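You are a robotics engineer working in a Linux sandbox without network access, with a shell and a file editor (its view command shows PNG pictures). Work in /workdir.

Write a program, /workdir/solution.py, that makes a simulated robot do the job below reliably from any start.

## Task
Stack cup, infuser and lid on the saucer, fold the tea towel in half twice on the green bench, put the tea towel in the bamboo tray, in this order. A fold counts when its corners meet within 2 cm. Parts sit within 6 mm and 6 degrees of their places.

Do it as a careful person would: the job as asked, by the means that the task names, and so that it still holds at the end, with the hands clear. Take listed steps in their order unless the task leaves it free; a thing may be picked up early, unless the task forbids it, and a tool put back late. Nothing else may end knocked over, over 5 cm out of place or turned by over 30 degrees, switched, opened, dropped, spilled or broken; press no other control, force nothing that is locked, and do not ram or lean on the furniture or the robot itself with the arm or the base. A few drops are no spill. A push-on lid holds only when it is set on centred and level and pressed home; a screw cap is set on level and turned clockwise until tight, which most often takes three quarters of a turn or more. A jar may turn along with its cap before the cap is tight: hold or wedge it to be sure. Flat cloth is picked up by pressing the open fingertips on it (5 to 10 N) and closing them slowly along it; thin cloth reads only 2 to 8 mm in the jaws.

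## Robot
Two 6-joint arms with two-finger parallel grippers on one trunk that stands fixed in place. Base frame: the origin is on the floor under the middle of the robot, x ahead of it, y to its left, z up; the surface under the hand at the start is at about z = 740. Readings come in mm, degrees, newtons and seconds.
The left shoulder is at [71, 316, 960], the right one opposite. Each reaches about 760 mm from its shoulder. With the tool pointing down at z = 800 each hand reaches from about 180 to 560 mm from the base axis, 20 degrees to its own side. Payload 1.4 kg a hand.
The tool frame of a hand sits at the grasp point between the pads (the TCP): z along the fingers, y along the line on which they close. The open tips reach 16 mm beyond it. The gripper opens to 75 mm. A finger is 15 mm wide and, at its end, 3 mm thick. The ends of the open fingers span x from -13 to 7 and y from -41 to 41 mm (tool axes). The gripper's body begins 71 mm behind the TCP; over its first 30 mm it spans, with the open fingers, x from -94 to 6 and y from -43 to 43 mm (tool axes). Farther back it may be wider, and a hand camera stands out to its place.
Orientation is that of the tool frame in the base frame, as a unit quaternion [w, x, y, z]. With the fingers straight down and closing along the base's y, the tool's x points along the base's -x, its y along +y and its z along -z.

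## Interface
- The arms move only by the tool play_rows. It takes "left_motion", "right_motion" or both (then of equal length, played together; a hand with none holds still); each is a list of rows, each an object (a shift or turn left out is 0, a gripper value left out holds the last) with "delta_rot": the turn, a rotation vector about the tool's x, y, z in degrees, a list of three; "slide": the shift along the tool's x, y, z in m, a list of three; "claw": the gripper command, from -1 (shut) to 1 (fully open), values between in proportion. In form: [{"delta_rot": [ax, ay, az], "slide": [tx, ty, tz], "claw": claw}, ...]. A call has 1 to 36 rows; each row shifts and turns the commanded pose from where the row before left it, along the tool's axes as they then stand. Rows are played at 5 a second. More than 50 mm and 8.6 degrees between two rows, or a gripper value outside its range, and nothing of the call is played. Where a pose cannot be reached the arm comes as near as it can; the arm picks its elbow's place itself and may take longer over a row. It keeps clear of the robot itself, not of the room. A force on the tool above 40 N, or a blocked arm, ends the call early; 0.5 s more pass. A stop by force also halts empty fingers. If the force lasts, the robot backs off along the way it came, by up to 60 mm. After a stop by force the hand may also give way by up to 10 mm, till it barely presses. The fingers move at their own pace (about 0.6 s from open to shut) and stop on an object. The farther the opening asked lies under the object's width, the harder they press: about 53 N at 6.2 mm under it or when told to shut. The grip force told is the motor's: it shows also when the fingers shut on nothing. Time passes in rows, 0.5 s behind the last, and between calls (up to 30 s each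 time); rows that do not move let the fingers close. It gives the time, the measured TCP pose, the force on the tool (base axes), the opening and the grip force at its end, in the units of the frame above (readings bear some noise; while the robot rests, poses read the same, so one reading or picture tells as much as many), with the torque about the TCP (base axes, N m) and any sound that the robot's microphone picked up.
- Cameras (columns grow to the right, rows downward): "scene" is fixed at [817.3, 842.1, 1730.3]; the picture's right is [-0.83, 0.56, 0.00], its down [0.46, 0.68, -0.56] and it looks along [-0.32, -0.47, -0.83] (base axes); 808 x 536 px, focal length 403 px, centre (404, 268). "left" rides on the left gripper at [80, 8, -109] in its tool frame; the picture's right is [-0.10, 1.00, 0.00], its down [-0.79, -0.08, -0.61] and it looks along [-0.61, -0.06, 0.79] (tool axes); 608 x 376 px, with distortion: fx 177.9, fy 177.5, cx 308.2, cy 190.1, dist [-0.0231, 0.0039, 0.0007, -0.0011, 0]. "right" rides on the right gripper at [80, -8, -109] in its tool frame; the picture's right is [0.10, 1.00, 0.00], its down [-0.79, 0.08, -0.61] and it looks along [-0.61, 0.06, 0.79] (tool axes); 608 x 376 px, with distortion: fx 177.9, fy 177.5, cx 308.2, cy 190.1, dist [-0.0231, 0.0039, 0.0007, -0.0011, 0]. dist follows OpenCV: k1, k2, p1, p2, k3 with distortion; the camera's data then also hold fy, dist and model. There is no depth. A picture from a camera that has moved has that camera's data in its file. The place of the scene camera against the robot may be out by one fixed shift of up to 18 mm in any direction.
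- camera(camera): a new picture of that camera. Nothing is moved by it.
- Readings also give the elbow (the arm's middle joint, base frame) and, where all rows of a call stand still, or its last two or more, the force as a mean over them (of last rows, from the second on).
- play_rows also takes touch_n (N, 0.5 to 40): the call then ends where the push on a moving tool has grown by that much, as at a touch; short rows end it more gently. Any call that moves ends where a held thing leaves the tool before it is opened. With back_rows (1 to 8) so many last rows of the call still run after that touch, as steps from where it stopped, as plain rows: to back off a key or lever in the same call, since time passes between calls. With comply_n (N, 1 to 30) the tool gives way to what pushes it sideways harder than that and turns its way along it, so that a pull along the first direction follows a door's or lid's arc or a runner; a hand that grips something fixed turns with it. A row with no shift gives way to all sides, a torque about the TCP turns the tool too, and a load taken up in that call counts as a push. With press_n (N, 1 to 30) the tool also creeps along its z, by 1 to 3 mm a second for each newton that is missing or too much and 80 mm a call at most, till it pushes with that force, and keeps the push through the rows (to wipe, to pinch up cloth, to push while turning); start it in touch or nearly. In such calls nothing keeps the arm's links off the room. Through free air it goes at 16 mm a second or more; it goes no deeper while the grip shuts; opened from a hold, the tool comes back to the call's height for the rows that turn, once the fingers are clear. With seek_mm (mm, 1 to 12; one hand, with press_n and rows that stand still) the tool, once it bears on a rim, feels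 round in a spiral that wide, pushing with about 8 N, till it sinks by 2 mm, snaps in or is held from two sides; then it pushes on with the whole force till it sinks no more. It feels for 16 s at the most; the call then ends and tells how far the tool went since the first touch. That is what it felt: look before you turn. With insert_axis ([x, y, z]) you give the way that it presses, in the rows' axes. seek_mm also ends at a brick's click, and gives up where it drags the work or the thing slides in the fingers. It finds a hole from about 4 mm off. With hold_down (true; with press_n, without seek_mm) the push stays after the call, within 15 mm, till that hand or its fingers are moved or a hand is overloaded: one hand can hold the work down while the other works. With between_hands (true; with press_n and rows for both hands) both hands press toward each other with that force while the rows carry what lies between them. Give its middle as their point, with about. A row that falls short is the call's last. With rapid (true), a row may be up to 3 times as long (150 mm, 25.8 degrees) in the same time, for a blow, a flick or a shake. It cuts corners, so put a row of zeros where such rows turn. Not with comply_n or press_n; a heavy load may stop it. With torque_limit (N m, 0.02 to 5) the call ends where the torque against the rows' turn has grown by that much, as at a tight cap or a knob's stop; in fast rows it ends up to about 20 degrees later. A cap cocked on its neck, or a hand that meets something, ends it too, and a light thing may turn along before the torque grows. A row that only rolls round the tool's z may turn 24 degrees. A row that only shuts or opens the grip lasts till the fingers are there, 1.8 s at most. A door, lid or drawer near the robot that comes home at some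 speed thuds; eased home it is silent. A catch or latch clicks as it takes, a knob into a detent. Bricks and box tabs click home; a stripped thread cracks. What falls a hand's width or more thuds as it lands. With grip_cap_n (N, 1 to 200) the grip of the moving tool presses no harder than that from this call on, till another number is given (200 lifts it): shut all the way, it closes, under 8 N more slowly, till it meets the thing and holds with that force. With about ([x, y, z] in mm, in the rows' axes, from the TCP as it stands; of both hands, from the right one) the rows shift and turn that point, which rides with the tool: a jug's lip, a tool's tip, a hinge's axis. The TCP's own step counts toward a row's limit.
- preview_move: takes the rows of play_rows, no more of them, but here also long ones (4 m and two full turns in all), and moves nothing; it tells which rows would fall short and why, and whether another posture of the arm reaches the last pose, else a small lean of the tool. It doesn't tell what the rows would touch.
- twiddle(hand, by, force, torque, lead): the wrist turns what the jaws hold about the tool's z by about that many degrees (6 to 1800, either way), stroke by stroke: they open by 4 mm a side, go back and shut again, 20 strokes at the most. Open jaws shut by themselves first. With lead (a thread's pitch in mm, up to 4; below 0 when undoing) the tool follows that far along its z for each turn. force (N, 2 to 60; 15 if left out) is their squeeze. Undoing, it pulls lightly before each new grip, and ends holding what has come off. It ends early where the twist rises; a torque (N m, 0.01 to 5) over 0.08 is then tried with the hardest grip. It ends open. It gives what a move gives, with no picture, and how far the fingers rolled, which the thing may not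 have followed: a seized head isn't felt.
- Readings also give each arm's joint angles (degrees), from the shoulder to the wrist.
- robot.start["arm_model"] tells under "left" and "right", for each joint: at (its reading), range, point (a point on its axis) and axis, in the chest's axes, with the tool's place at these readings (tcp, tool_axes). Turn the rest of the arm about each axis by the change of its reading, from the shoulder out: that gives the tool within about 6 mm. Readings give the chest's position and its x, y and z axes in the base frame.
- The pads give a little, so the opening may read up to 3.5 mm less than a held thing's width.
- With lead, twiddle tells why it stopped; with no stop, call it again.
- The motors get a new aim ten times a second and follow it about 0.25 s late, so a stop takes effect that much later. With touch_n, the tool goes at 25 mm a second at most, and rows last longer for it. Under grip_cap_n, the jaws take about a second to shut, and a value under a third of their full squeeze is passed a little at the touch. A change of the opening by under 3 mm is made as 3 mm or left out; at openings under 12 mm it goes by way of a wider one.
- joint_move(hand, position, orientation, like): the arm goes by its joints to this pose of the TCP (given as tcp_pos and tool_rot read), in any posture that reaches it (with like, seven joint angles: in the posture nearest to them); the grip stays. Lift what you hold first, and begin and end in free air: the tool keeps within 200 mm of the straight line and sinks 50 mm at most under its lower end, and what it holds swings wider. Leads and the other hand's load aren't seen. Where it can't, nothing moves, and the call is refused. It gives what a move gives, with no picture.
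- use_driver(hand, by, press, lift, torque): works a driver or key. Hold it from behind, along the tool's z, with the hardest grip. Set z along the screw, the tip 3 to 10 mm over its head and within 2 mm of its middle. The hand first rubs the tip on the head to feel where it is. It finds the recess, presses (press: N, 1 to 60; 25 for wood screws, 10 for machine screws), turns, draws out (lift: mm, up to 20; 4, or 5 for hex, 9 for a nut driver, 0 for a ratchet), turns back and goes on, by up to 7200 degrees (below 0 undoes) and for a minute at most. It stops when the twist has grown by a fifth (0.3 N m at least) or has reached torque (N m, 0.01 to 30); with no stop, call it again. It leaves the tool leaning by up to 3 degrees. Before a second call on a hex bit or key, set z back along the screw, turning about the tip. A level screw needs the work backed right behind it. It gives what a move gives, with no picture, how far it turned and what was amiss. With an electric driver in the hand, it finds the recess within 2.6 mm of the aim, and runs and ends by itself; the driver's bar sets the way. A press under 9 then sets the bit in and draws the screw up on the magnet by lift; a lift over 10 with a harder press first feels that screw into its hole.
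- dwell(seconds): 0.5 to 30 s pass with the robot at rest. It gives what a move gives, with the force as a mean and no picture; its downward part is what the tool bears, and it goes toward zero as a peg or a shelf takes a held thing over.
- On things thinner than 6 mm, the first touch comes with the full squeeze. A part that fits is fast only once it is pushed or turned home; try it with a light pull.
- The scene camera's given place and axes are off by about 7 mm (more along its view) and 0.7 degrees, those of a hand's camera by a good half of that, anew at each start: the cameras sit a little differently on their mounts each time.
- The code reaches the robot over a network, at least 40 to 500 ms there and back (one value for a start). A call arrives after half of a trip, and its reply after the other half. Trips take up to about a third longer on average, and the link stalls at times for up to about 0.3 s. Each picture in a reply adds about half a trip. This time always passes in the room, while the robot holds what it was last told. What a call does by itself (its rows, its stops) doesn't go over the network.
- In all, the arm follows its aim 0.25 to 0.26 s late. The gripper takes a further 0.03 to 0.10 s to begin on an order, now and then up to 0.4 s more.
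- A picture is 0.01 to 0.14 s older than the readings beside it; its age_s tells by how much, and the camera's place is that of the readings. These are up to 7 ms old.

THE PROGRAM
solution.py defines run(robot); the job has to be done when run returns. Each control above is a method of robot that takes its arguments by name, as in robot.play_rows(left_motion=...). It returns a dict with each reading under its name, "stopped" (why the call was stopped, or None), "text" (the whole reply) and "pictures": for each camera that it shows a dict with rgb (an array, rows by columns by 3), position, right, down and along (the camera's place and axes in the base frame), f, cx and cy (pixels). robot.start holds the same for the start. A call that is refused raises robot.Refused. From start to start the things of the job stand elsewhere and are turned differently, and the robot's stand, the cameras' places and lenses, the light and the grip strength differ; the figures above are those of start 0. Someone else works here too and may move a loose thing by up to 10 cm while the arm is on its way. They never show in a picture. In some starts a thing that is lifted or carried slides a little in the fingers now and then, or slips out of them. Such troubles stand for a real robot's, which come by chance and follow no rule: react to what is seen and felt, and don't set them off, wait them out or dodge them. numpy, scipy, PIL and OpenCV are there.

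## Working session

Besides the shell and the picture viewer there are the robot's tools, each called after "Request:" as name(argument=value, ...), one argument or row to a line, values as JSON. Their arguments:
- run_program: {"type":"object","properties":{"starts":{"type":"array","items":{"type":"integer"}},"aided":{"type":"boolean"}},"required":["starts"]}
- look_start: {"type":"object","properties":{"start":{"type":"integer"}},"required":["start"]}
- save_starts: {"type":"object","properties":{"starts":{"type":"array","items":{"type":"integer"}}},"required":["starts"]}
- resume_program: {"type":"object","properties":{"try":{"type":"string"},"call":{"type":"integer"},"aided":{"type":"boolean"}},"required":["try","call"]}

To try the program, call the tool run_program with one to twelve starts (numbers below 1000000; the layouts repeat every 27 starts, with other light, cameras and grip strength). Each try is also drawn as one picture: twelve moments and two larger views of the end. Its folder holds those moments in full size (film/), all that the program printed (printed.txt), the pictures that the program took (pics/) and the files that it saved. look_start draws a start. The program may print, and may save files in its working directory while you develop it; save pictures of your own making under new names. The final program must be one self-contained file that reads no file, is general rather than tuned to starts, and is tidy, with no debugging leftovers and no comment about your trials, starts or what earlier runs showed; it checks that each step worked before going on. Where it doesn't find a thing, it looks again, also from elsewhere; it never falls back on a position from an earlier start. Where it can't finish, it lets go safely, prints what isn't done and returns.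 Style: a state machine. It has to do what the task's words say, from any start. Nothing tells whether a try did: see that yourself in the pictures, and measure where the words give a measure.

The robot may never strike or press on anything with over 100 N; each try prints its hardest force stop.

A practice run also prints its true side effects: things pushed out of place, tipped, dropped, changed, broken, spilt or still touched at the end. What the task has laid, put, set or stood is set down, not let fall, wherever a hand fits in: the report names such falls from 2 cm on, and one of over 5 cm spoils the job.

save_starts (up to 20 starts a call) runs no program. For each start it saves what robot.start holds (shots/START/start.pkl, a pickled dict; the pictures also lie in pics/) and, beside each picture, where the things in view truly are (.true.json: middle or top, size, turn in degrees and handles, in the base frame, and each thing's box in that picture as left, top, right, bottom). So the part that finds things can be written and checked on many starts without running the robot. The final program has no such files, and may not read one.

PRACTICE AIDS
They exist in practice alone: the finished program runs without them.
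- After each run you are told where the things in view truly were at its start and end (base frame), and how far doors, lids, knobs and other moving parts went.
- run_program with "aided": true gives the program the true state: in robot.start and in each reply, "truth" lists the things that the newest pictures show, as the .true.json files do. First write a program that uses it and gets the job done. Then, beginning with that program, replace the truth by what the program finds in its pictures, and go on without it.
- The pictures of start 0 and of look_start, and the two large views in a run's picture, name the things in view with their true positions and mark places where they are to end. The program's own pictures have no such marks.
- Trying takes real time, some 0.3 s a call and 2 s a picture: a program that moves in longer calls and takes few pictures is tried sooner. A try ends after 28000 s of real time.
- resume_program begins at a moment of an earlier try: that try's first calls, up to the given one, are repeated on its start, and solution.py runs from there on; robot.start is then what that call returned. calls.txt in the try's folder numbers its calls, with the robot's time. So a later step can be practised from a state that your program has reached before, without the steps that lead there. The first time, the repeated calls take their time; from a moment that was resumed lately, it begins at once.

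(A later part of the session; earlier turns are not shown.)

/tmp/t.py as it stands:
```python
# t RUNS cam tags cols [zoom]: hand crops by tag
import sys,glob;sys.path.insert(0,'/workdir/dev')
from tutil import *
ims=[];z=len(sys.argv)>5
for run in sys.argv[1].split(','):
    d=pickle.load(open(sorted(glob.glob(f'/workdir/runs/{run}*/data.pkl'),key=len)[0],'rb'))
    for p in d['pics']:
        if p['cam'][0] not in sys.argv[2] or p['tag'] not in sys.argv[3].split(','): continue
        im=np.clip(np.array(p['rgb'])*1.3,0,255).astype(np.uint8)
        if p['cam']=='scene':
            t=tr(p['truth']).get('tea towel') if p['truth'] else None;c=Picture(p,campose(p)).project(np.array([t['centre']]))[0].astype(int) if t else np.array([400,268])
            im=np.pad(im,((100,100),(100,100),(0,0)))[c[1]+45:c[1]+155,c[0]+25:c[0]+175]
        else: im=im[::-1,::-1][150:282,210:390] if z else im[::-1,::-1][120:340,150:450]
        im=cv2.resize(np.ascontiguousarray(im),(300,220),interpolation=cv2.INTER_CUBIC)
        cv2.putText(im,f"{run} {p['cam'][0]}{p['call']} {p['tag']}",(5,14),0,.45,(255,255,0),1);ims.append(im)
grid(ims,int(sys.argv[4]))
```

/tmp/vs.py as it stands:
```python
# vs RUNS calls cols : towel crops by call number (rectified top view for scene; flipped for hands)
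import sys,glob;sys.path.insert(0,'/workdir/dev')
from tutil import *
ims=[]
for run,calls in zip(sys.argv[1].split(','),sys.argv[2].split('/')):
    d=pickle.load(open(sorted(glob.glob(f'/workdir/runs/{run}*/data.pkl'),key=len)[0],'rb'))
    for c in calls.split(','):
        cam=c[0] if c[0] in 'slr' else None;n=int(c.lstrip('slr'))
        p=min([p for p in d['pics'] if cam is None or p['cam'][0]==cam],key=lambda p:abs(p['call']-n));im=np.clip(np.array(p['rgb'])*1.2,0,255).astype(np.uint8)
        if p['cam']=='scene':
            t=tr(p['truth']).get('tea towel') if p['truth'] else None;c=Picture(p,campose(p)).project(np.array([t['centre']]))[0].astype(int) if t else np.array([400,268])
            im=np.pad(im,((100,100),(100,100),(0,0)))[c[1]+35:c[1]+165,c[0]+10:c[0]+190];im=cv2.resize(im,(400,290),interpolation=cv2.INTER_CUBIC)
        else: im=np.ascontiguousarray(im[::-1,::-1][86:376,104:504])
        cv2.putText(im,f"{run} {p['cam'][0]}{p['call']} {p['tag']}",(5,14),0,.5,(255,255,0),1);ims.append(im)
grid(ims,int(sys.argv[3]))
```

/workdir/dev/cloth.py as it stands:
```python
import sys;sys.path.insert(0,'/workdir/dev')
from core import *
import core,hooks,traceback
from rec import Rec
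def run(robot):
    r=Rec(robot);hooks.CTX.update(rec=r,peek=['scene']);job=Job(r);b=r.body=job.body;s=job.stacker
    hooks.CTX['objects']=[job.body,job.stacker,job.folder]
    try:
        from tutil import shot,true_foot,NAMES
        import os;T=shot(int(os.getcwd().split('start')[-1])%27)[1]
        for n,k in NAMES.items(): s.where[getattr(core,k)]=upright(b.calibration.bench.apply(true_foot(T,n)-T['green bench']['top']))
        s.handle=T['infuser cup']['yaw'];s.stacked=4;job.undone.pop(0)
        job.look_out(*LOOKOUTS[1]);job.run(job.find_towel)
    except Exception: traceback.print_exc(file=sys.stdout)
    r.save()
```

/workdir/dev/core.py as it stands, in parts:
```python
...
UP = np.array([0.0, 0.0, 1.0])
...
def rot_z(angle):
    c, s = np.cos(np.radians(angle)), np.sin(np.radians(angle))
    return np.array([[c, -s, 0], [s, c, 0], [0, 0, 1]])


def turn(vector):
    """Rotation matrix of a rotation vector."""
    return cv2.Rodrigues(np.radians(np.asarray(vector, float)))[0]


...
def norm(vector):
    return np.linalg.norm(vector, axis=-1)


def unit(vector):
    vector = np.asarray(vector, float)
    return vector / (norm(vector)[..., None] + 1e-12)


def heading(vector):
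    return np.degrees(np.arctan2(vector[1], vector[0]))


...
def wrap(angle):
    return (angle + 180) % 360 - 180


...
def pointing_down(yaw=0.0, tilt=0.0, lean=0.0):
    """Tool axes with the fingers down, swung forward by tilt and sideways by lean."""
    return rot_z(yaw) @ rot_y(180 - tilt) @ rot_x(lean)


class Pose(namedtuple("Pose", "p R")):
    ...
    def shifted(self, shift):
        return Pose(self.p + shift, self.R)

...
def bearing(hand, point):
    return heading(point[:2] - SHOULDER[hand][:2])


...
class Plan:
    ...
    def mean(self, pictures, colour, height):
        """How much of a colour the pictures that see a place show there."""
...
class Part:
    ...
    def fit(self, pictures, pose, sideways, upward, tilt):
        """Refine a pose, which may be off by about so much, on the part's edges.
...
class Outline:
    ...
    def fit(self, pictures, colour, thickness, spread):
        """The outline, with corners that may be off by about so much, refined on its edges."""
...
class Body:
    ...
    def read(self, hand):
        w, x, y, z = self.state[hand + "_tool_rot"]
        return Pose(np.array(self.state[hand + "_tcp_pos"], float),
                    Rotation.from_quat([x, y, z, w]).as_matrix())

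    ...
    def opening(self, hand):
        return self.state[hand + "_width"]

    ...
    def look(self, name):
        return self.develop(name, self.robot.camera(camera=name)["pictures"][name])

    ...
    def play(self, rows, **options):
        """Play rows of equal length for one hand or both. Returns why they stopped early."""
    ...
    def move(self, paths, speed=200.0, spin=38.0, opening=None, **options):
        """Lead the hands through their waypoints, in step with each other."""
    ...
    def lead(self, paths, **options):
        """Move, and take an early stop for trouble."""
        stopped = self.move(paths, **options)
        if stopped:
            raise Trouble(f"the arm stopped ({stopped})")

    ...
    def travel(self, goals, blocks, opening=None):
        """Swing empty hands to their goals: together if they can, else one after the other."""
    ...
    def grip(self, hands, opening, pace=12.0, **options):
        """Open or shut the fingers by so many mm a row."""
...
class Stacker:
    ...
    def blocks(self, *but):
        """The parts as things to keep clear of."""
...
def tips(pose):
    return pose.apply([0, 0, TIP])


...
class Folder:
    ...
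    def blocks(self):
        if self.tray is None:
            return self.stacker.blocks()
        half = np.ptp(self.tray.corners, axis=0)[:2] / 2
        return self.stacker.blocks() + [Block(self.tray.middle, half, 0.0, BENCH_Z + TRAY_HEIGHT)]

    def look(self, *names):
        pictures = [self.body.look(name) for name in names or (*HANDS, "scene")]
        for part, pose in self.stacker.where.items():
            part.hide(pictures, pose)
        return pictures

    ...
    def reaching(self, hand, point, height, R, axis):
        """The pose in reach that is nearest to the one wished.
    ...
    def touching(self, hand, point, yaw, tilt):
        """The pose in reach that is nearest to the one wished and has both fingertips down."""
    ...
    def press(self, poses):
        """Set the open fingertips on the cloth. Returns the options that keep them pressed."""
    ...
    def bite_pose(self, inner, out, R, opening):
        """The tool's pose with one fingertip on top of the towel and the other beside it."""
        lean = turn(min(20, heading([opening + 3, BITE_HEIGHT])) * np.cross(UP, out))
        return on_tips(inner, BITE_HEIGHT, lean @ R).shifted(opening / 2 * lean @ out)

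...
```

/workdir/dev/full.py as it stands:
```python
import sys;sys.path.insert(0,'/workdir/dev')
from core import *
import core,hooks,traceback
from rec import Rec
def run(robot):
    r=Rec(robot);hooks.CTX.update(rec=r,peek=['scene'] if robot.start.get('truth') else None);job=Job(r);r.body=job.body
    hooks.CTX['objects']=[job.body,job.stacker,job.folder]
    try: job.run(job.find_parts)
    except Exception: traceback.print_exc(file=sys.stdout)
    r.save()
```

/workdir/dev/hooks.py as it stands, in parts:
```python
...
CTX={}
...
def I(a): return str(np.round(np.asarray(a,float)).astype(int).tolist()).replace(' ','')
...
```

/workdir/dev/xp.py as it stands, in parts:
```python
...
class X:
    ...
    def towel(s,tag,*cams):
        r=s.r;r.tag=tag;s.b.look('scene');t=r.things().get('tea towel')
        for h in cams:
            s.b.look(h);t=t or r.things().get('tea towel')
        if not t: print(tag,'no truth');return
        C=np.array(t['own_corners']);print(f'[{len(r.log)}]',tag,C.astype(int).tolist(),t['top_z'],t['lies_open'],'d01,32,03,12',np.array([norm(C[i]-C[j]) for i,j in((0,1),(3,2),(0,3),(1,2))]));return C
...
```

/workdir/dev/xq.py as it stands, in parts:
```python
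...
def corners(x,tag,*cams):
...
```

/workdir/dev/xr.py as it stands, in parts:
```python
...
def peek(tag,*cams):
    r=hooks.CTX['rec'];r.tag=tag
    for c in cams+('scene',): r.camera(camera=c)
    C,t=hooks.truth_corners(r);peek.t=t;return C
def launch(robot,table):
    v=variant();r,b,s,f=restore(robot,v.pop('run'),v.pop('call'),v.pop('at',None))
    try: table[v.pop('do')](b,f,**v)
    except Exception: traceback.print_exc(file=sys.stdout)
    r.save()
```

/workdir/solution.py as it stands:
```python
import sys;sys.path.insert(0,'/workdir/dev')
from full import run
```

Request:
run_program(
  starts=[17,8],
  aided=true,
)

```text
start 17: the program ran to its end; ended at 265 s after 229 calls; force stops 0; side effects: none; picture: runs/106_start17/film.png
truly, at the start (base frame, mm): saucer middle [460.0, 343.0, 748.0], turned -80.0 degrees; infuser cup middle [242.0, 377.0, 776.0], turned 62.0 degrees; steel infuser middle [599.0, 383.0, 769.0], turned 141.0 degrees; cup lid middle [731.0, 358.0, 755.0], turned 56.0 degrees; tea towel middle [378.0, -3.0, 741.0], its own corners [[230.0, -234.0, 741.0], [540.0, -228.0, 741.0], [529.0, 230.0, 741.0], [215.0, 221.0, 743.0]], 99% lying open; green bench top [545.0, 0.0, 740.0], turned -90.0 degrees; linen tray top [395.0, -370.0, 745.0], turned -90.0 degrees; bamboo tray middle [395.0, -370.0, 755.0], turned -90.0 degrees
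truly, at the end (base frame, mm): saucer middle [460.0, 343.0, 748.0], turned -80.0 degrees; infuser cup middle [473.0, 349.0, 781.0], turned 28.0 degrees; steel infuser middle [459.0, 342.0, 802.0], turned 139.0 degrees; cup lid middle [460.0, 343.0, 840.0], turned 57.0 degrees; tea towel middle [410.0, -346.0, 762.0], its own corners [[412.0, -277.0, 755.0], [301.0, -429.0, 753.0], [283.0, -422.0, 750.0], [301.0, -412.0, 746.0]], 27% lying open; green bench top [545.0, 0.0, 740.0], turned -90.0 degrees; linen tray top [395.0, -370.0, 745.0], turned -90.0 degrees; bamboo tray middle [395.0, -370.0, 755.0], turned -90.0 degrees
[36 37] SEATED cup [-0.6,-0.4,1.4] 0.14
[66 69] SEATED infuser [1.4,-0.3,-0.7] 0.82
[99 103] SEATED lid [-0.3,-0.0,0.7] 0.29
[104 106] !FOUND 0 [381,-3] yaw 1.4 d[310,310] w[460,458] || [[233,-234,741],[543,-228,741],[531,230,741],[217,221,743]] top 752.0
[123 125] !FOUND 0 [456,-5] yaw 1.7 d[316,317] w[455,457] || [[306,-234,741],[622,-229,741],[607,230,741],[291,219,743]] top 743.0
[141 146] PINCHED [2.1,2.4] [3.8,-3.9]
[163 170] !FOUND 1 [451,-73] yaw -0.3 d[318,318] w[227,223] || HALF [6,9,2] [-9,23,2] at [[293,-185],[608,-186]] top 761.0
[188 202] PINCHED [3.3,2.7] [-5.4,10.3]
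[201 226] !FOUND 2 [413,-75] yaw -1.2 d[158,158] w[227,213] || GAP 19.5 [[-8,7,-2],[6,7,4],[1,-10,0],[1,-5,-2]] at [485,-177,744] top 776.0
[214 242] !BITTEN 3.60 || GAP 19.3 [[5,-9,-5],[7,8,4],[-6,0,2],[-6,2,-2]] at [467,-156,746] top 775.0
[223 260] !END || [[415,-277,755],[304,-430,753],[286,-423,750],[304,-413,746]] top 802.0
not done: put the towel in the tray

start 8: the program ran to its end; ended at 281 s after 261 calls; force stops 0; side effects: none; picture: runs/106_start8/film.png
truly, at the start (base frame, mm): saucer middle [486.0, 256.0, 748.0], turned -90.0 degrees; infuser cup middle [264.0, 371.0, 776.0], turned -104.0 degrees; steel infuser middle [743.0, 234.0, 769.0], turned 163.0 degrees; cup lid middle [476.0, 386.0, 755.0], turned -95.0 degrees; tea towel middle [397.0, -30.0, 741.0], its own corners [[229.0, -247.0, 741.0], [539.0, -268.0, 741.0], [567.0, 189.0, 741.0], [254.0, 207.0, 743.0]], 99% lying open; green bench top [545.0, -50.0, 740.0], turned -90.0 degrees; linen tray top [395.0, -420.0, 745.0], turned -90.0 degrees; bamboo tray middle [395.0, -420.0, 755.0], turned -90.0 degrees
truly, at the end (base frame, mm): saucer middle [486.0, 256.0, 748.0], turned -90.0 degrees; infuser cup middle [473.0, 248.0, 781.0], turned -146.0 degrees; steel infuser middle [487.0, 255.0, 802.0], turned 163.0 degrees; cup lid middle [488.0, 255.0, 840.0], turned -113.0 degrees; tea towel middle [413.0, -399.0, 759.0], its own corners [[413.0, -241.0, 741.0], [295.0, -482.0, 749.0], [286.0, -479.0, 746.0], [300.0, -485.0, 746.0]], 31% lying open; green bench top [545.0, -50.0, 740.0], turned -90.0 degrees; linen tray top [395.0, -420.0, 745.0], turned -90.0 degrees; bamboo tray middle [395.0, -420.0, 755.0], turned -90.0 degrees
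[37 36] SEATED cup [-0.4,0.2,0.7] 0.13
[67 69] SEATED infuser [3.5,-0.5,0.3] 0.14
[100 103] SEATED lid [2.0,-0.5,1.8] 1.19
[105 105] !FOUND 0 [392,-28] yaw -3.6 d[311,309] w[456,462] || [[222,-245,741],[532,-267,741],[561,190,741],[248,208,743]] top 752.0
[124 123] !FOUND 0 [459,-55] yaw -3.4 d[317,316] w[454,457] || [[289,-270,741],[603,-292,741],[630,164,741],[314,182,743]] top 743.0
[143 144] PINCHED [2.0,2.3] [3.5,-6.3]
[160 164] !FOUND 1 [451,-66] yaw 2.6 d[319,319] w[229,235] || HALF [0,7,2] [-4,28,2] at [[297,-189],[613,-179]] top 759.0
[187 188] PINCHED [3.0,0.0] [1.6,12.0]
second_fold: the pinch did not take the towel well
[195 197] !FOUND 1 [455,-64] yaw 2.0 d[321,301] w[226,235] || HALF [-1,8,1] [7,13,1] at [[301,-182],[610,-177]] top 757.0
[222 222] PINCHED [2.6,2.9] [-10.5,8.8]
[235 240] !FOUND 2 [412,-62] yaw 3.8 d[158,158] w[226,239] || GAP 16.2 [[-10,4,-1],[6,3,1],[1,-5,1],[4,-3,0]] at [490,-172,742] top 759.0
[246 259] !BITTEN 3.80 || GAP 21.8 [[-6,-5,-12],[5,5,0],[-1,-2,10],[2,2,2]] at [468,-148,752] top 765.0
[255 276] !END || [[406,-240,741],[288,-481,749],[279,-478,746],[293,-484,746]] top 801.0
not done: put the towel in the tray
```

```bash
cd /workdir; for s in 17 8; do grep -n "" runs/106_start$s/notes.txt | sed -n '/find_towel/,$p' | cut -d: -f2- | cut -c1-260 | grep -v "skew\|tray\|state"; echo; done
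```

```text
[104 106] towel [381,-3] yaw 1.4 d[310,310] w[460,458] || err [[-1,-3],[-1,-1],[-1,0],[3,2]] top 752.0
[104 106] !FOUND 0 [381,-3] yaw 1.4 d[310,310] w[460,458] || [[233,-234,741],[543,-228,741],[531,230,741],[217,221,743]] top 752.0
[105 106] slide [75.8,0.0,0.0] 21
[110 110] towel [382,-3] yaw 2.1 d[306,313] w[456,462] || err [[4,-3],[-1,0],[-1,4],[1,-2]] top 752.0
[116 118] pressed [-0.1,0.4,3.5] [-0.1,-0.1,2.1]
[123 125] towel [456,-5] yaw 1.7 d[316,317] w[455,457] || err [[-1,-2],[0,0],[0,-3],[0,-1]] top 743.0
[123 125] !FOUND 0 [456,-5] yaw 1.7 d[316,317] w[455,457] || [[306,-234,741],[622,-229,741],[607,230,741],[291,219,743]] top 743.0
[128 129] easing [452.3,40.0,0.0] {'left': 15, 'right': -5.0} [-0.7,13.2,20.7,13.6,13.6,13.6,13.6,13.6,13.6,-0.0,-0.0] [-0.9,-14.8,-4.2,-4.2,-4.2,-4.2,-4.2,-4.2,-4.2,-0.0,-0.0]
[131 129] towel [456,-4] yaw 1.7 d[316,317] w[454,459] || err [[0,-1],[0,-1],[1,0],[0,0]] top 743.0
[131 129] aim [333.9,-24.8,740.0] [580.4,-18.5,740.0] [13.1,18.1]
[137 138] pressed [0.5,0.7,4.4] [3.9,1.6,2.8]
[141 146] PINCHED [2.1,2.4] [3.8,-3.9] 39.49 [462,-4] yaw 3.0 d[316,318] w[417,418] || err [[-1,0],[0,2],[2,0],[0,0]] top 758.0
[144 146] easing [452.3,40.0,0.0] {'left': 30, 'right': -10.0} [-0.7,26.5,27.0,27.0,27.0,27.0,27.0,27.0,27.0,0.0,0.0] [-0.9,-19.0,-8.5,-8.5,-8.5,-8.5,-8.5,-8.5,-8.5,0.0,-3.4]
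[145 152] hang [2.1,2.4]
[148 157] !ledge 4.06 -8.05 [325.0,14.2,766.1] [576.0,16.2,759.6] || HALF [6,5,2] [-10,25,2] at [[293,-186],[608,-186]] top 777.0
[153 160] !ledge 8.83 29.47 [326.3,17.6,763.2] [578.4,26.5,763.9] || HALF [6,9,2] [-9,23,2] at [[293,-184],[608,-186]] top 775.0
[163 170] towel [451,-73] yaw -0.3 d[318,318] w[227,223] || HALF [6,9,2] [-9,23,2] at [[293,-185],[608,-186]] top 761.0
[163 170] !FOUND 1 [451,-73] yaw -0.3 d[318,318] w[227,223] || HALF [6,9,2] [-9,23,2] at [[293,-185],[608,-186]] top 761.0
[167 175] easing [339.0,-72.6,0.0] {'left': 0, 'right': 0} [-0.1,-0.1,11.1,3.7,14.8,29.4,36.6,36.6,36.6] [0.1,0.1,3.5,3.5,14.1,27.9,34.6,34.6,31.3]
[170 175] towel [451,-71] yaw -0.0 d[319,324] w[222,221] || HALF [6,9,2] [-9,23,2] at [[294,-185],[609,-186]] top 761.0
[170 175] side left -5.02 [449.4,40.7,740.0]
[170 175] side right -3.65 [452.3,-181.8,740.0]
[176 183] pressed [-0.1,0.6,1.3] [-0.4,1.6,1.1]
[177 183] !corner -4.56 [451.7,-181.4,741.6] || HALF [6,9,2] [-9,23,2] at [[294,-185],[609,-186]] top 764.0
[182 189] pressed [0.5,0.5,1.0] [0.1,0.9,1.5]
[183 189] !corner -1.28 [451.9,-185.1,741.6] || HALF [6,9,2] [-9,23,2] at [[294,-185],[609,-186]] top 765.0
[188 202] PINCHED [3.3,2.7] [-5.4,10.3] 26.25 [455,-67] yaw -0.2 d[301,289] w[220,220] || HALF [-6,12,2] [-1,24,2] at [[317,-183],[600,-182]] top 766.0
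[189 202] easing [339.0,-72.2,0.0] {'left': 0, 'right': 0} [-0.1,-0.1,11.0,3.6,14.7,29.3,36.5,36.5,36.5] [0.1,0.1,3.7,3.7,14.2,28.0,34.7,34.7,34.7]
[190 206] hang [2.4,2.7]
[201 226] towel [413,-75] yaw -1.2 d[158,158] w[227,213] || GAP 19.5 [[-8,7,-2],[6,7,4],[1,-10,0],[1,-5,-2]] at [485,-177,744] top 776.0
[201 226] !FOUND 2 [413,-75] yaw -1.2 d[158,158] w[227,213] || GAP 19.5 [[-8,7,-2],[6,7,4],[1,-10,0],[1,-5,-2]] at [485,-177,744] top 776.0
[207 230] towel [408,-76] yaw -0.8 d[169,166] w[232,213] || GAP 19.5 [[-8,7,-2],[6,7,4],[1,-10,0],[1,-5,-2]] at [485,-177,744] top 776.0
[207 230] bite at [491.9,-183.6,740.0] [494.0,-187.1,740.0]
[213 238] pressed [1.7,-0.3,-1.9]
[214 242] !BITTEN 3.60 || GAP 19.3 [[5,-9,-5],[7,8,4],[-6,0,2],[-6,2,-2]] at [467,-156,746] top 775.0
[216 246] !hang 3.60 || [[336,-160,779],[393,-30,1024],[383,-38,1017],[385,-37,1013]] top 1034.0
[218 250] !over 3.30 || [[474,-311,791],[533,-284,1034],[525,-272,1032],[527,-272,1028]] top 1045.0
[220 256] !laid 3.00 || [[415,-277,755],[323,-419,765],[315,-407,764],[315,-408,759]] top 802.0
[223 260] !END || [[415,-277,755],[304,-430,753],[286,-423,750],[304,-413,746]] top 802.0
[229 264] towel [426,-371] yaw -38.4 d[175,205] w[249,227] || err [[-144,-139],[118,-74],[299,77],[119,194]] top 802.0

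[105 105] towel [392,-28] yaw -3.6 d[311,309] w[456,462] || err [[-1,-1],[-1,-1],[-1,3],[4,0]] top 752.0
[105 105] !FOUND 0 [392,-28] yaw -3.6 d[311,309] w[456,462] || [[222,-245,741],[532,-267,741],[561,190,741],[248,208,743]] top 752.0
[106 105] slide [65.0,-26.5,0.0] 24
[111 109] towel [391,-27] yaw -3.9 d[311,310] w[458,460] || err [[-1,1],[0,-1],[-1,1],[3,5]] top 752.0
[117 117] pressed [1.6,-0.9,2.7] [1.6,0.7,2.6]
[124 123] towel [459,-55] yaw -3.4 d[317,316] w[454,457] || err [[-2,-2],[0,1],[0,0],[0,-1]] top 743.0
[124 123] !FOUND 0 [459,-55] yaw -3.4 d[317,316] w[454,457] || [[289,-270,741],[603,-292,741],[630,164,741],[314,182,743]] top 743.0
[130 127] easing [452.3,40.0,0.0] {'left': 30, 'right': -10.0} [1.4,27.7,26.9,26.9,26.9,26.9,26.9,26.9,26.9,-0.0,-0.0] [1.8,-7.6,-8.5,-8.5,-8.5,-8.5,-8.5,-8.5,-8.5,-0.0,-0.0]
[133 127] towel [459,-54] yaw -3.4 d[316,315] w[454,460] || err [[-1,0],[0,-1],[-1,2],[1,1]] top 743.0
[133 127] aim [336.0,-63.9,740.0] [580.6,-79.8,740.0] [14.9,16.8]
[139 136] pressed [-0.5,0.9,3.4] [5.1,2.3,3.5]
[143 144] PINCHED [2.0,2.3] [3.5,-6.3] 37.77 [464,-55] yaw -2.2 d[317,319] w[417,422] || err [[-1,-1],[0,1],[3,0],[0,0]] top 758.0
[146 144] easing [452.3,40.0,0.0] {'left': 30, 'right': -10.0} [1.4,27.7,26.9,26.9,26.9,26.9,26.9,26.9,26.9,-0.0,-0.0] [1.8,-7.6,-8.5,-8.5,-8.5,-8.5,-8.5,-8.5,-8.5,-0.0,-3.4]
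[147 149] hang [2.0,2.3]
[150 154] !ledge 5.40 5.06 [324.0,11.0,764.7] [575.8,18.9,762.0] || HALF [1,7,2] [-4,28,2] at [[297,-189],[613,-180]] top 776.0
[160 164] towel [451,-66] yaw 2.6 d[319,319] w[229,235] || HALF [0,7,2] [-4,28,2] at [[297,-189],[613,-179]] top 759.0
[160 164] !FOUND 1 [451,-66] yaw 2.6 d[319,319] w[229,235] || HALF [0,7,2] [-4,28,2] at [[297,-189],[613,-179]] top 759.0
[164 168] easing [339.0,-66.4,0.0] {'left': 0, 'right': 0} [1.0,0.5,11.1,3.7,14.8,29.4,36.6,36.6,36.6] [-1.2,-0.6,3.5,3.5,14.1,27.9,34.6,34.6,31.3]
[167 168] towel [450,-70] yaw 2.4 d[321,325] w[221,221] || HALF [0,7,2] [-4,28,2] at [[297,-189],[613,-179]] top 759.0
[167 168] side left -4.56 [444.4,40.5,740.0]
[167 168] side right -3.88 [454.8,-180.4,740.0]
[173 177] pressed [1.2,-0.5,0.6] [-0.3,1.4,0.9]
[174 177] !corner -5.23 [454.5,-180.3,741.2] || HALF [0,7,2] [-4,28,2] at [[297,-189],[613,-179]] top 759.0
[181 184] pressed [-0.3,0.5,0.6] [0.0,1.1,1.1]
[182 184] !corner -1.98 [454.6,-184.2,741.2] || HALF [0,7,2] [-4,28,2] at [[297,-189],[613,-179]] top 759.0
[187 188] PINCHED [3.0,0.0] [1.6,12.0] 19.52 [452,-66] yaw 1.3 d[316,290] w[222,219] || HALF [-2,8,1] [7,13,1] at [[303,-181],[603,-177]] top 763.0
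[195 197] towel [455,-64] yaw 2.0 d[321,301] w[226,235] || HALF [-1,8,1] [7,13,1] at [[301,-182],[610,-177]] top 757.0
[195 197] !FOUND 1 [455,-64] yaw 2.0 d[321,301] w[226,235] || HALF [-1,8,1] [7,13,1] at [[301,-182],[610,-177]] top 757.0
[199 202] easing [339.0,-64.5,0.0] {'left': 0, 'right': 0} [0.8,0.4,11.1,3.7,14.8,29.4,36.6,36.6,36.6] [-1.0,-0.5,3.5,3.5,14.1,27.9,34.6,34.6,31.3]
[202 202] towel [455,-68] yaw 1.4 d[324,306] w[221,219] || HALF [-1,8,1] [7,13,1] at [[301,-182],[610,-177]] top 757.0
[202 202] side left -2.32 [450.5,42.2,740.0]
[202 202] side right -3.82 [460.0,-177.3,740.0]
[208 210] pressed [-0.0,0.9,0.6] [-0.3,0.9,1.1]
[209 210] !corner -5.21 [459.7,-177.6,741.2] || HALF [-1,8,1] [7,13,1] at [[301,-182],[610,-177]] top 758.0
[216 217] pressed [0.5,0.3,0.6] [0.6,0.6,0.4]
[217 217] !corner -0.75 [460.5,-182.1,740.5] || HALF [-1,8,1] [7,13,1] at [[301,-182],[610,-177]] top 758.0
[222 222] PINCHED [2.6,2.9] [-10.5,8.8] 33.19 [460,-65] yaw 3.0 d[296,268] w[222,218] || HALF [-2,8,1] [12,14,0] at [[325,-184],[598,-171]] top 771.0
[223 222] easing [339.0,-71.0,0.0] {'left': 0, 'right': 0} [0.8,0.5,11.3,3.9,15.0,29.6,36.8,36.8,36.8] [-1.0,-0.6,3.3,3.3,13.8,27.6,34.3,34.3,34.3]
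[224 225] hang [2.6,2.9]
[235 240] towel [412,-62] yaw 3.8 d[158,158] w[226,239] || GAP 16.2 [[-10,4,-1],[6,3,1],[1,-5,1],[4,-3,0]] at [490,-172,742] top 759.0
[235 240] !FOUND 2 [412,-62] yaw 3.8 d[158,158] w[226,239] || GAP 16.2 [[-10,4,-1],[6,3,1],[1,-5,1],[4,-3,0]] at [490,-172,742] top 759.0
[241 244] towel [412,-58] yaw 4.1 d[158,159] w[232,247] || GAP 16.2 [[-10,4,-1],[6,3,1],[1,-5,1],[4,-3,0]] at [490,-172,742] top 759.0
[241 244] bite at [495.5,-174.4,740.0] [497.2,-174.3,740.0]
[245 250] pressed [0.2,-0.7,-2.4]
[246 259] !BITTEN 3.80 || GAP 21.8 [[-6,-5,-12],[5,5,0],[-1,-2,10],[2,2,2]] at [468,-148,752] top 765.0
[248 263] !hang 3.60 || [[298,-68,753],[382,-33,1026],[374,-39,1032],[379,-36,1027]] top 1037.0
[250 267] !over 3.60 || [[406,-243,783],[518,-333,1032],[510,-329,1040],[514,-330,1034]] top 1044.0
[252 272] !laid 3.60 || [[406,-240,741],[317,-469,768],[313,-463,776],[314,-465,770]] top 801.0
[255 276] !END || [[406,-240,741],[288,-481,749],[279,-478,746],[293,-484,746]] top 801.0
[261 280] towel [412,-388] yaw -9.0 d[235,205] w[257,249] || err [[-123,-251],[227,-55],[246,190],[33,247]] top 801.0
```

View /workdir/runs/106_start17/film.png

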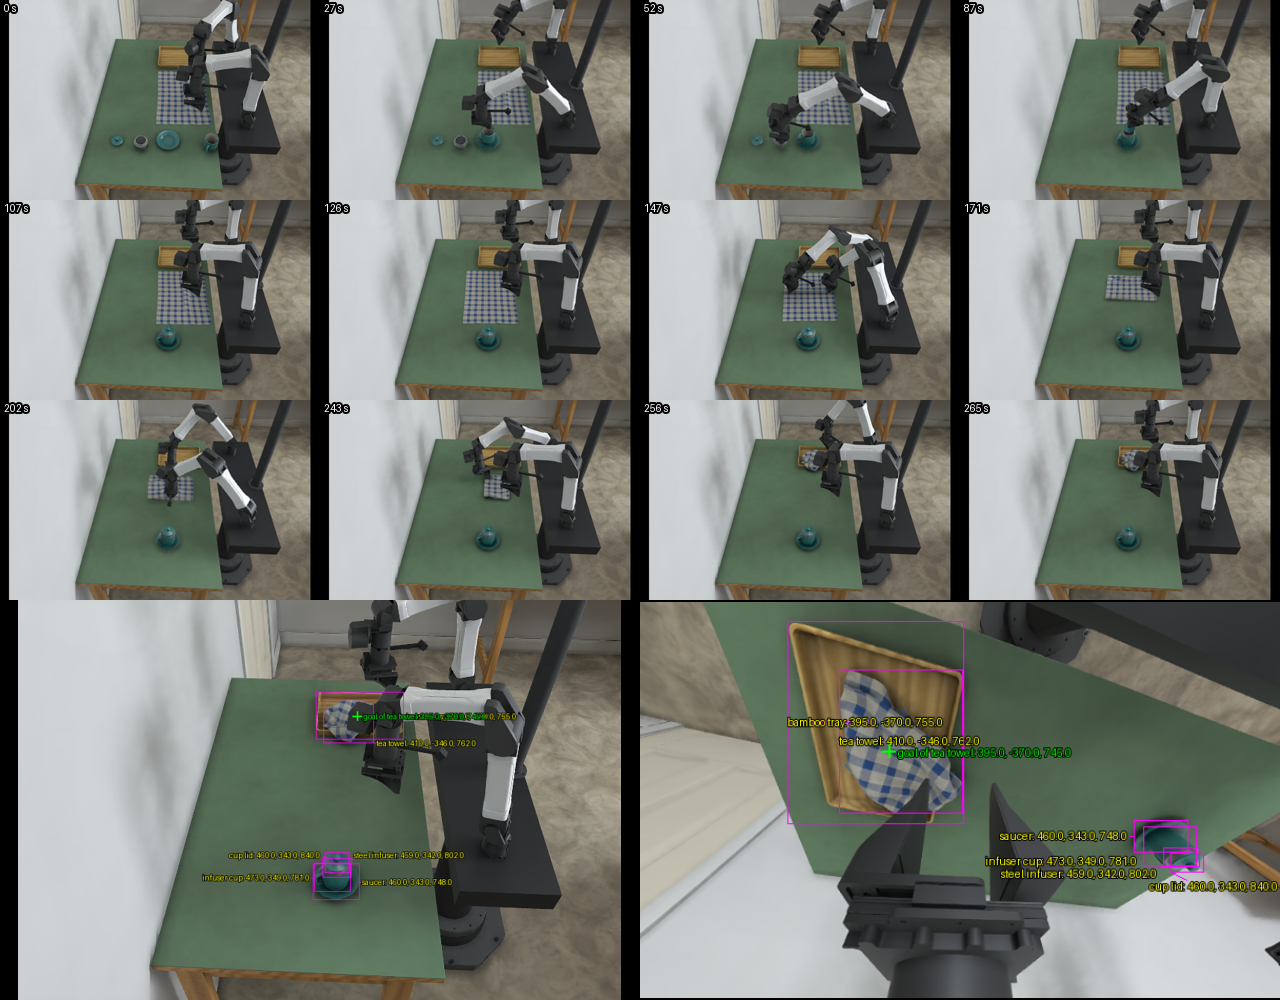

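```bash
cd /workdir; python3 /tmp/vs.py 106_start17,106_start8 r147,r153,r162,s163,r169,r200/r149,l149,r159,s160,r166,r234 3
```

```text
(no output)
```

View /tmp/a.png

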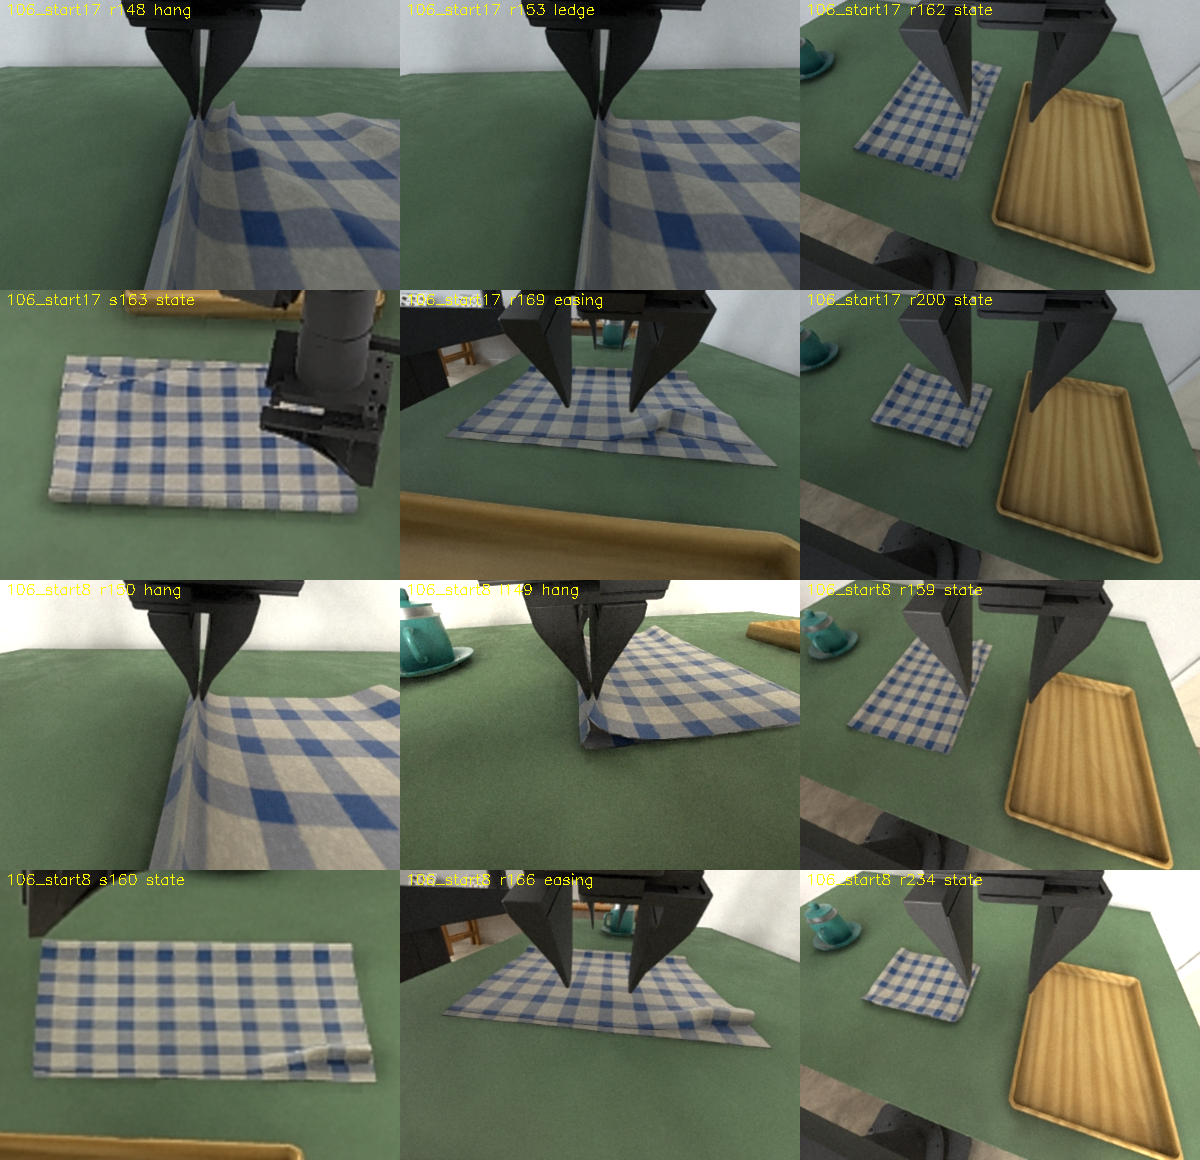

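```bash
cd /workdir
cat > dev/x8.py <<'E'
from xr import *
def show(tag,*cams):
    C=peek(tag,*cams)
    if C is None: return print(tag,None)
    n=np.linalg.norm;print(tag,f"GAP {max(n(a-b) for a in C for b in C):.1f}",I(C-C.mean(0)),'at',I(C.mean(0)),'top',peek.t['top_z'],'w',hooks.CTX['rec'].body.opening('right'),hooks.CTX['rec'].last['t'])
def carry(b,f,corner=3,mode='diag',d=48,h=7,F=7.5,side=30,lean=0,drag=38,fwd=20,pick=0,endh=14,look=1):
    hooks.CTX['peek']=None;hand='right';core.PINCH_PRESS=F;core.BITE_HEIGHT=h
    def place(t):
        c=t.corners[corner];dg=unit(c-t.corners[(corner+2)%4]);ex=t.ahead*np.sign(dg[0]);ey=np.cross(UP,t.ahead)*np.sign(dg[1])
        if mode=='diag': return c,dg
        if mode=='x': return c-side*ey,ex
        return c-side*ex,ey
    P,out=place(f.towel);yaw=heading(out)+90
    if abs(wrap(yaw-bearing(hand,P)))>90: yaw+=180
    R=f.touching(hand,P,wrap(yaw),0).R
    b.travel({hand:f.bite_pose(P-d*out,out,R,min(74,d+16)).shifted(75*UP)},f.blocks(),min(74,d+16))
    seen=f.towel.fit([b.look(hand)],'cloth',5.,4.);P=place(seen)[0];inner=P-d*out;print('P',I(P),I(place(f.towel)[0]))
    pressing=f.press({hand:f.bite_pose(inner,out,R,min(74,d+16)).shifted(2*UP)})
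    if look: hooks.CTX['rec'].tag='pressed';b.look(hand)
    for _ in range(5):
        W=np.linspace(b.opening(hand),0,1+max(2,int(b.opening(hand)/4)));Q=[f.bite_pose(inner,out,R,max(w,6)) for w in W]
        if not b.play({hand:list(map(row,Q,Q[1:],W[1:]))+[{}]*2},**pressing): break
    show('bit','right')
    mid=f.towel.middle;tail=f.towel.corners[(corner+2)%4];L=norm((inner-tail)[:2]);dg=unit((inner-tail)*[1,1,0])
    about=wrap(f.tray.yaw-f.towel.yaw-90);S=rot_z(about);way=S@dg;end=f.tray.middle+S@(inner-mid)+fwd*way
    def pose(p,z,turned,ln=0):
        s=rot_z(turned*about);ax=s@np.cross(UP,dg);return f.reaching(hand,p,z,turn(ln*ax)@s@R,ax)
    top=L+60;A=[(L+drag+18,top,0),(L+drag+3,L+16,0),(.8*L+drag-5,L-7,.1),(.4*L+.85*drag,.7*L,.4),(.11*L+.8*drag,.37*L,.8),(.65*drag,35,1),(0,endh,1)]
    arc=[pose(end-s*way,z,1,k*lean) for s,z,k in A];lifted=inner-.57*L*dg
    print('L',round(L),'leans',I([np.degrees(np.arcsin(-p.R[:,2]@way)) for p in arc]),I([np.degrees(np.arccos(-p.R[2,2])) for p in arc]))
    b.lead({hand:[pose(inner,60,0),pose(inner-.22*L*dg,.7*L,0),pose(lifted,top,0)]},speed=120)
    show('hang','left')
    b.lead({hand:[pose((lifted+tips(arc[0]))/2,top,.5),arc[0]]},speed=120)
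    b.lead({hand:arc[1:]},speed=100);show('laid','right')
    b.grip([hand],40,8.);last=b.pose(hand)
    b.move({hand:[last.shifted(-50*last.R[:,2]),last.shifted(170*UP-100*way)]},speed=120);show('end','right')
def run(robot): launch(robot,globals())
E
printf "import sys;sys.path.insert(0,'/workdir/dev')\nfrom x8 import run\n" > solution.py
cat > dev/queue.txt <<'E'
dict(run='106_start8',call=235,do='carry')
dict(run='106_start8',call=235,do='carry',corner=1,mode='y',d=40,h=4,F=12,side=38,drag=10,fwd=0)
dict(run='106_start8',call=235,do='carry',corner=1,mode='diag',d=60,h=4,F=14,drag=10,fwd=0)
E
```

```text
(no output)
```

Request:
resume_program(
  try="106_start8",
  call=235,
  aided=true,
)

```text
start 8: the program ran to its end; ended at 242 s after 6 calls; force stops 0; side effects: none; picture: runs/107_start8/film.png
truly, at the start (base frame, mm): saucer middle [486.0, 256.0, 748.0], turned -90.0 degrees; infuser cup middle [264.0, 371.0, 776.0], turned -104.0 degrees; steel infuser middle [743.0, 234.0, 769.0], turned 163.0 degrees; cup lid middle [476.0, 386.0, 755.0], turned -95.0 degrees; tea towel middle [397.0, -30.0, 741.0], its own corners [[229.0, -247.0, 741.0], [539.0, -268.0, 741.0], [567.0, 189.0, 741.0], [254.0, 207.0, 743.0]], 99% lying open; green bench top [545.0, -50.0, 740.0], turned -90.0 degrees; linen tray top [395.0, -420.0, 745.0], turned -90.0 degrees; bamboo tray middle [395.0, -420.0, 755.0], turned -90.0 degrees
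truly, at the end (base frame, mm): saucer middle [486.0, 256.0, 748.0], turned -90.0 degrees; infuser cup middle [473.0, 248.0, 781.0], turned -146.0 degrees; steel infuser middle [487.0, 255.0, 802.0], turned 163.0 degrees; cup lid middle [488.0, 255.0, 840.0], turned -113.0 degrees; tea towel middle [417.0, -68.0, 744.0], its own corners [[486.0, -168.0, 741.0], [502.0, -169.0, 743.0], [497.0, -177.0, 743.0], [500.0, -175.0, 742.0]], 26% lying open; green bench top [545.0, -50.0, 740.0], turned -90.0 degrees; linen tray top [395.0, -420.0, 745.0], turned -90.0 degrees; bamboo tray middle [395.0, -420.0, 755.0], turned -90.0 degrees
VARIANT dict(run='106_start8',call=235,do='carry')
Traceback (most recent call last):
  File "/workdir/dev/xr.py", line 25, in launch
    try: table[v.pop('do')](b,f,**v)
         ~~~~~~~~~~~~~~~~~~^^^^^^^^^
  File "/workdir/dev/x8.py", line 16, in carry
    b.travel({hand:f.bite_pose(P-d*out,out,R,min(74,d+16)).shifted(75*UP)},f.blocks(),min(74,d+16))
    ~~~~~~~~^^^^^^^^^^^^^^^^^^^^^^^^^^^^^^^^^^^^^^^^^^^^^^^^^^^^^^^^^^^^^^^^^^^^^^^^^^^^^^^^^^^^^^^
  File "/workdir/dev/core.py", line 1059, in travel
    raise Trouble("no free way for the arm")
core.Trouble: no free way for the arm
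```

Request:
resume_program(
  try="106_start8",
  call=235,
  aided=true,
)

```text
start 8: the program ran to its end; ended at 276 s after 22 calls; force stops 0; side effects: none; picture: runs/108_start8/film.png
truly, at the start (base frame, mm): saucer middle [486.0, 256.0, 748.0], turned -90.0 degrees; infuser cup middle [264.0, 371.0, 776.0], turned -104.0 degrees; steel infuser middle [743.0, 234.0, 769.0], turned 163.0 degrees; cup lid middle [476.0, 386.0, 755.0], turned -95.0 degrees; tea towel middle [397.0, -30.0, 741.0], its own corners [[229.0, -247.0, 741.0], [539.0, -268.0, 741.0], [567.0, 189.0, 741.0], [254.0, 207.0, 743.0]], 99% lying open; green bench top [545.0, -50.0, 740.0], turned -90.0 degrees; linen tray top [395.0, -420.0, 745.0], turned -90.0 degrees; bamboo tray middle [395.0, -420.0, 755.0], turned -90.0 degrees
truly, at the end (base frame, mm): saucer middle [486.0, 256.0, 748.0], turned -90.0 degrees; infuser cup middle [473.0, 248.0, 781.0], turned -146.0 degrees; steel infuser middle [487.0, 255.0, 802.0], turned 163.0 degrees; cup lid middle [488.0, 255.0, 840.0], turned -113.0 degrees; tea towel middle [401.0, -409.0, 763.0], its own corners [[411.0, -362.0, 748.0], [288.0, -495.0, 753.0], [289.0, -489.0, 748.0], [288.0, -493.0, 746.0]], 26% lying open; green bench top [545.0, -50.0, 740.0], turned -90.0 degrees; linen tray top [395.0, -420.0, 745.0], turned -90.0 degrees; bamboo tray middle [395.0, -420.0, 755.0], turned -90.0 degrees
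VARIANT dict(run='106_start8',call=235,do='carry',corner=1,mode='y',d=40,h=4,F=12,side=38,drag=10,fwd=0)
P [459,-178,740] [459,-178,740]
bit GAP 38.6 [[-13,4,-10],[8,-1,22],[2,-2,-4],[2,-1,-10]] at [482,-155,750] top 773.0 w 7.8 257.4
L 224 leans [20,12,4,0,0,0,0] [20,12,4,0,0,0,0]
hang GAP 256.3 [[-12,-13,-176],[3,8,78],[5,3,52],[5,1,46]] at [402,-44,974] top 1053.0 w 7.5 261.6
laid GAP 170.1 [[80,96,-12],[-21,-36,24],[-28,-29,-5],[-32,-32,-8]] at [324,-457,760] top 811.0 w 6.8 270.5
end GAP 181.2 [[92,98,-1],[-31,-35,4],[-30,-29,-1],[-31,-33,-3]] at [312,-459,749] top 807.0 w 39.6 275.8
```

Request:
resume_program(
  try="106_start8",
  call=235,
  aided=true,
)

```text
start 8: the program ran to its end; ended at 283 s after 22 calls; force stops 0; side effects: none; picture: runs/109_start8/film.png
truly, at the start (base frame, mm): saucer middle [486.0, 256.0, 748.0], turned -90.0 degrees; infuser cup middle [264.0, 371.0, 776.0], turned -104.0 degrees; steel infuser middle [743.0, 234.0, 769.0], turned 163.0 degrees; cup lid middle [476.0, 386.0, 755.0], turned -95.0 degrees; tea towel middle [397.0, -30.0, 741.0], its own corners [[229.0, -247.0, 741.0], [539.0, -268.0, 741.0], [567.0, 189.0, 741.0], [254.0, 207.0, 743.0]], 99% lying open; green bench top [545.0, -50.0, 740.0], turned -90.0 degrees; linen tray top [395.0, -420.0, 745.0], turned -90.0 degrees; bamboo tray middle [395.0, -420.0, 755.0], turned -90.0 degrees
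truly, at the end (base frame, mm): saucer middle [486.0, 256.0, 748.0], turned -90.0 degrees; infuser cup middle [473.0, 248.0, 781.0], turned -146.0 degrees; steel infuser middle [487.0, 255.0, 802.0], turned 163.0 degrees; cup lid middle [488.0, 255.0, 840.0], turned -113.0 degrees; tea towel middle [398.0, -406.0, 752.0], its own corners [[296.0, -460.0, 760.0], [300.0, -481.0, 757.0], [294.0, -472.0, 754.0], [301.0, -460.0, 757.0]], 24% lying open; green bench top [545.0, -50.0, 740.0], turned -90.0 degrees; linen tray top [395.0, -420.0, 745.0], turned -90.0 degrees; bamboo tray middle [395.0, -420.0, 755.0], turned -90.0 degrees
VARIANT dict(run='106_start8',call=235,do='carry',corner=1,mode='diag',d=60,h=4,F=14,drag=10,fwd=0)
P [496,-175,740] [497,-175,740]
bit GAP 17.7 [[-6,-5,-2],[8,4,4],[0,0,0],[-1,0,-2]] at [459,-137,752] top 771.0 w 5.5 258.7
L 217 leans [24,16,8,0,0,0,0] [24,16,8,0,0,0,0]
hang GAP 16.8 [[-4,-4,-4],[6,5,6],[-2,-1,1],[0,0,-3]] at [375,-34,1012] top 1033.0 w 4.9 262.8
laid GAP 15.8 [[-4,5,-2],[5,-7,3],[-1,2,1],[-1,1,-3]] at [313,-451,765] top 780.0 w 4.9 271.5
end GAP 21.6 [[-2,8,3],[2,-13,0],[-4,-4,-3],[3,8,0]] at [291,-467,757] top 773.0 w 40.0 282.1
```

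```bash
cd /workdir; python3 /tmp/t.py 108,109 lr pressed,bit,hang,laid,end 5; python3 - <<'E'
import pickle
d=pickle.load(open('/workdir/runs/107_start8/data.pkl','rb'))
for l in d['log']:
    if l: print(l[0],l[2]['text'][:300])
E
```

```text
preview_move right hand would fall short: row 11, 12 (row 11: the arm would meet the other arm; short by 6.0 mm and 0.0 degrees; no clear posture reaches the last pose from here; it does with the tool turned by [12.0, 9.0, 0.0] degrees about the base axes)
preview_move right hand would fall short: row 11, 12 (row 11: the arm would meet the other arm; short by 6.0 mm and 0.0 degrees; no clear posture reaches the last pose from here; it does with the tool turned by [12.0, 9.0, 0.0] degrees about the base axes)
preview_move right hand would fall short: row 11, 12 (row 11: the arm would meet the other arm; short by 4.0 mm and 0.0 degrees; no clear posture reaches the last pose from here; it does with the tool turned by [12.0, 9.0, 0.0] degrees about the base axes)
preview_move right hand would fall short: row 11, 12 (row 11: the arm would meet the other arm; short by 35.0 mm and 2.0 degrees; no clear posture reaches the last pose from here; it does with the tool turned by [12.0, 9.0, 0.0] degrees about the base axes)
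preview_move right hand would fall short: row 11, 12 (row 11: the arm would meet the other arm; short by 24.0 mm and 1.0 degrees; no clear posture reaches the last pose from here; it does with the tool turned by [12.0, 9.0, 0.0] degrees about the base axes)
preview_move right hand would fall short: row 12 (row 12: the arm would meet the other arm; short by 142.0 mm and 9.0 degrees; no clear posture reaches the last pose from here; it does with the tool turned by [12.0, 9.0, 0.0] degrees about the base axes)
```

View /tmp/a.png

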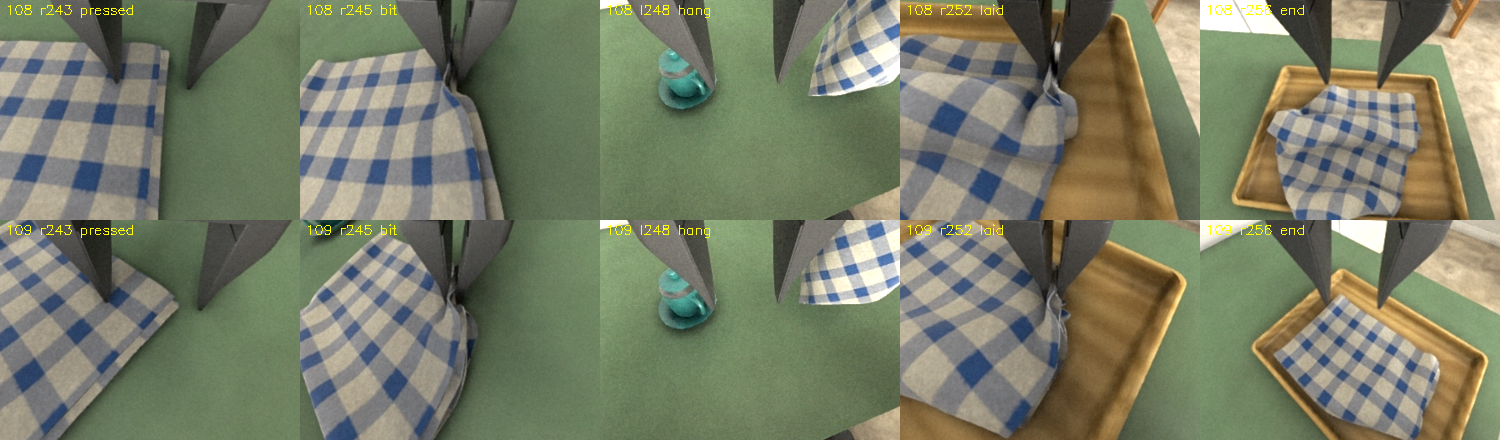

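```bash
cd /workdir
python3 - <<'E'
p='/workdir/dev/x8.py';s=open(p).read()
s=s.replace("    P,out=place(f.towel);","    if corner!=1: b.travel({'left':Pose(np.array([300,330.,990]),pointing_down(-20,15))},f.blocks(),48)\n    P,out=place(f.towel);")
open(p,'w').write(s)
E
cat > dev/queue.txt <<'E'
dict(run='106_start8',call=235,do='carry',d=50,h=4,F=12)
dict(run='106_start8',call=235,do='carry',d=50,h=7,F=8,lean=30,drag=50)
E
```

```text
(no output)
```

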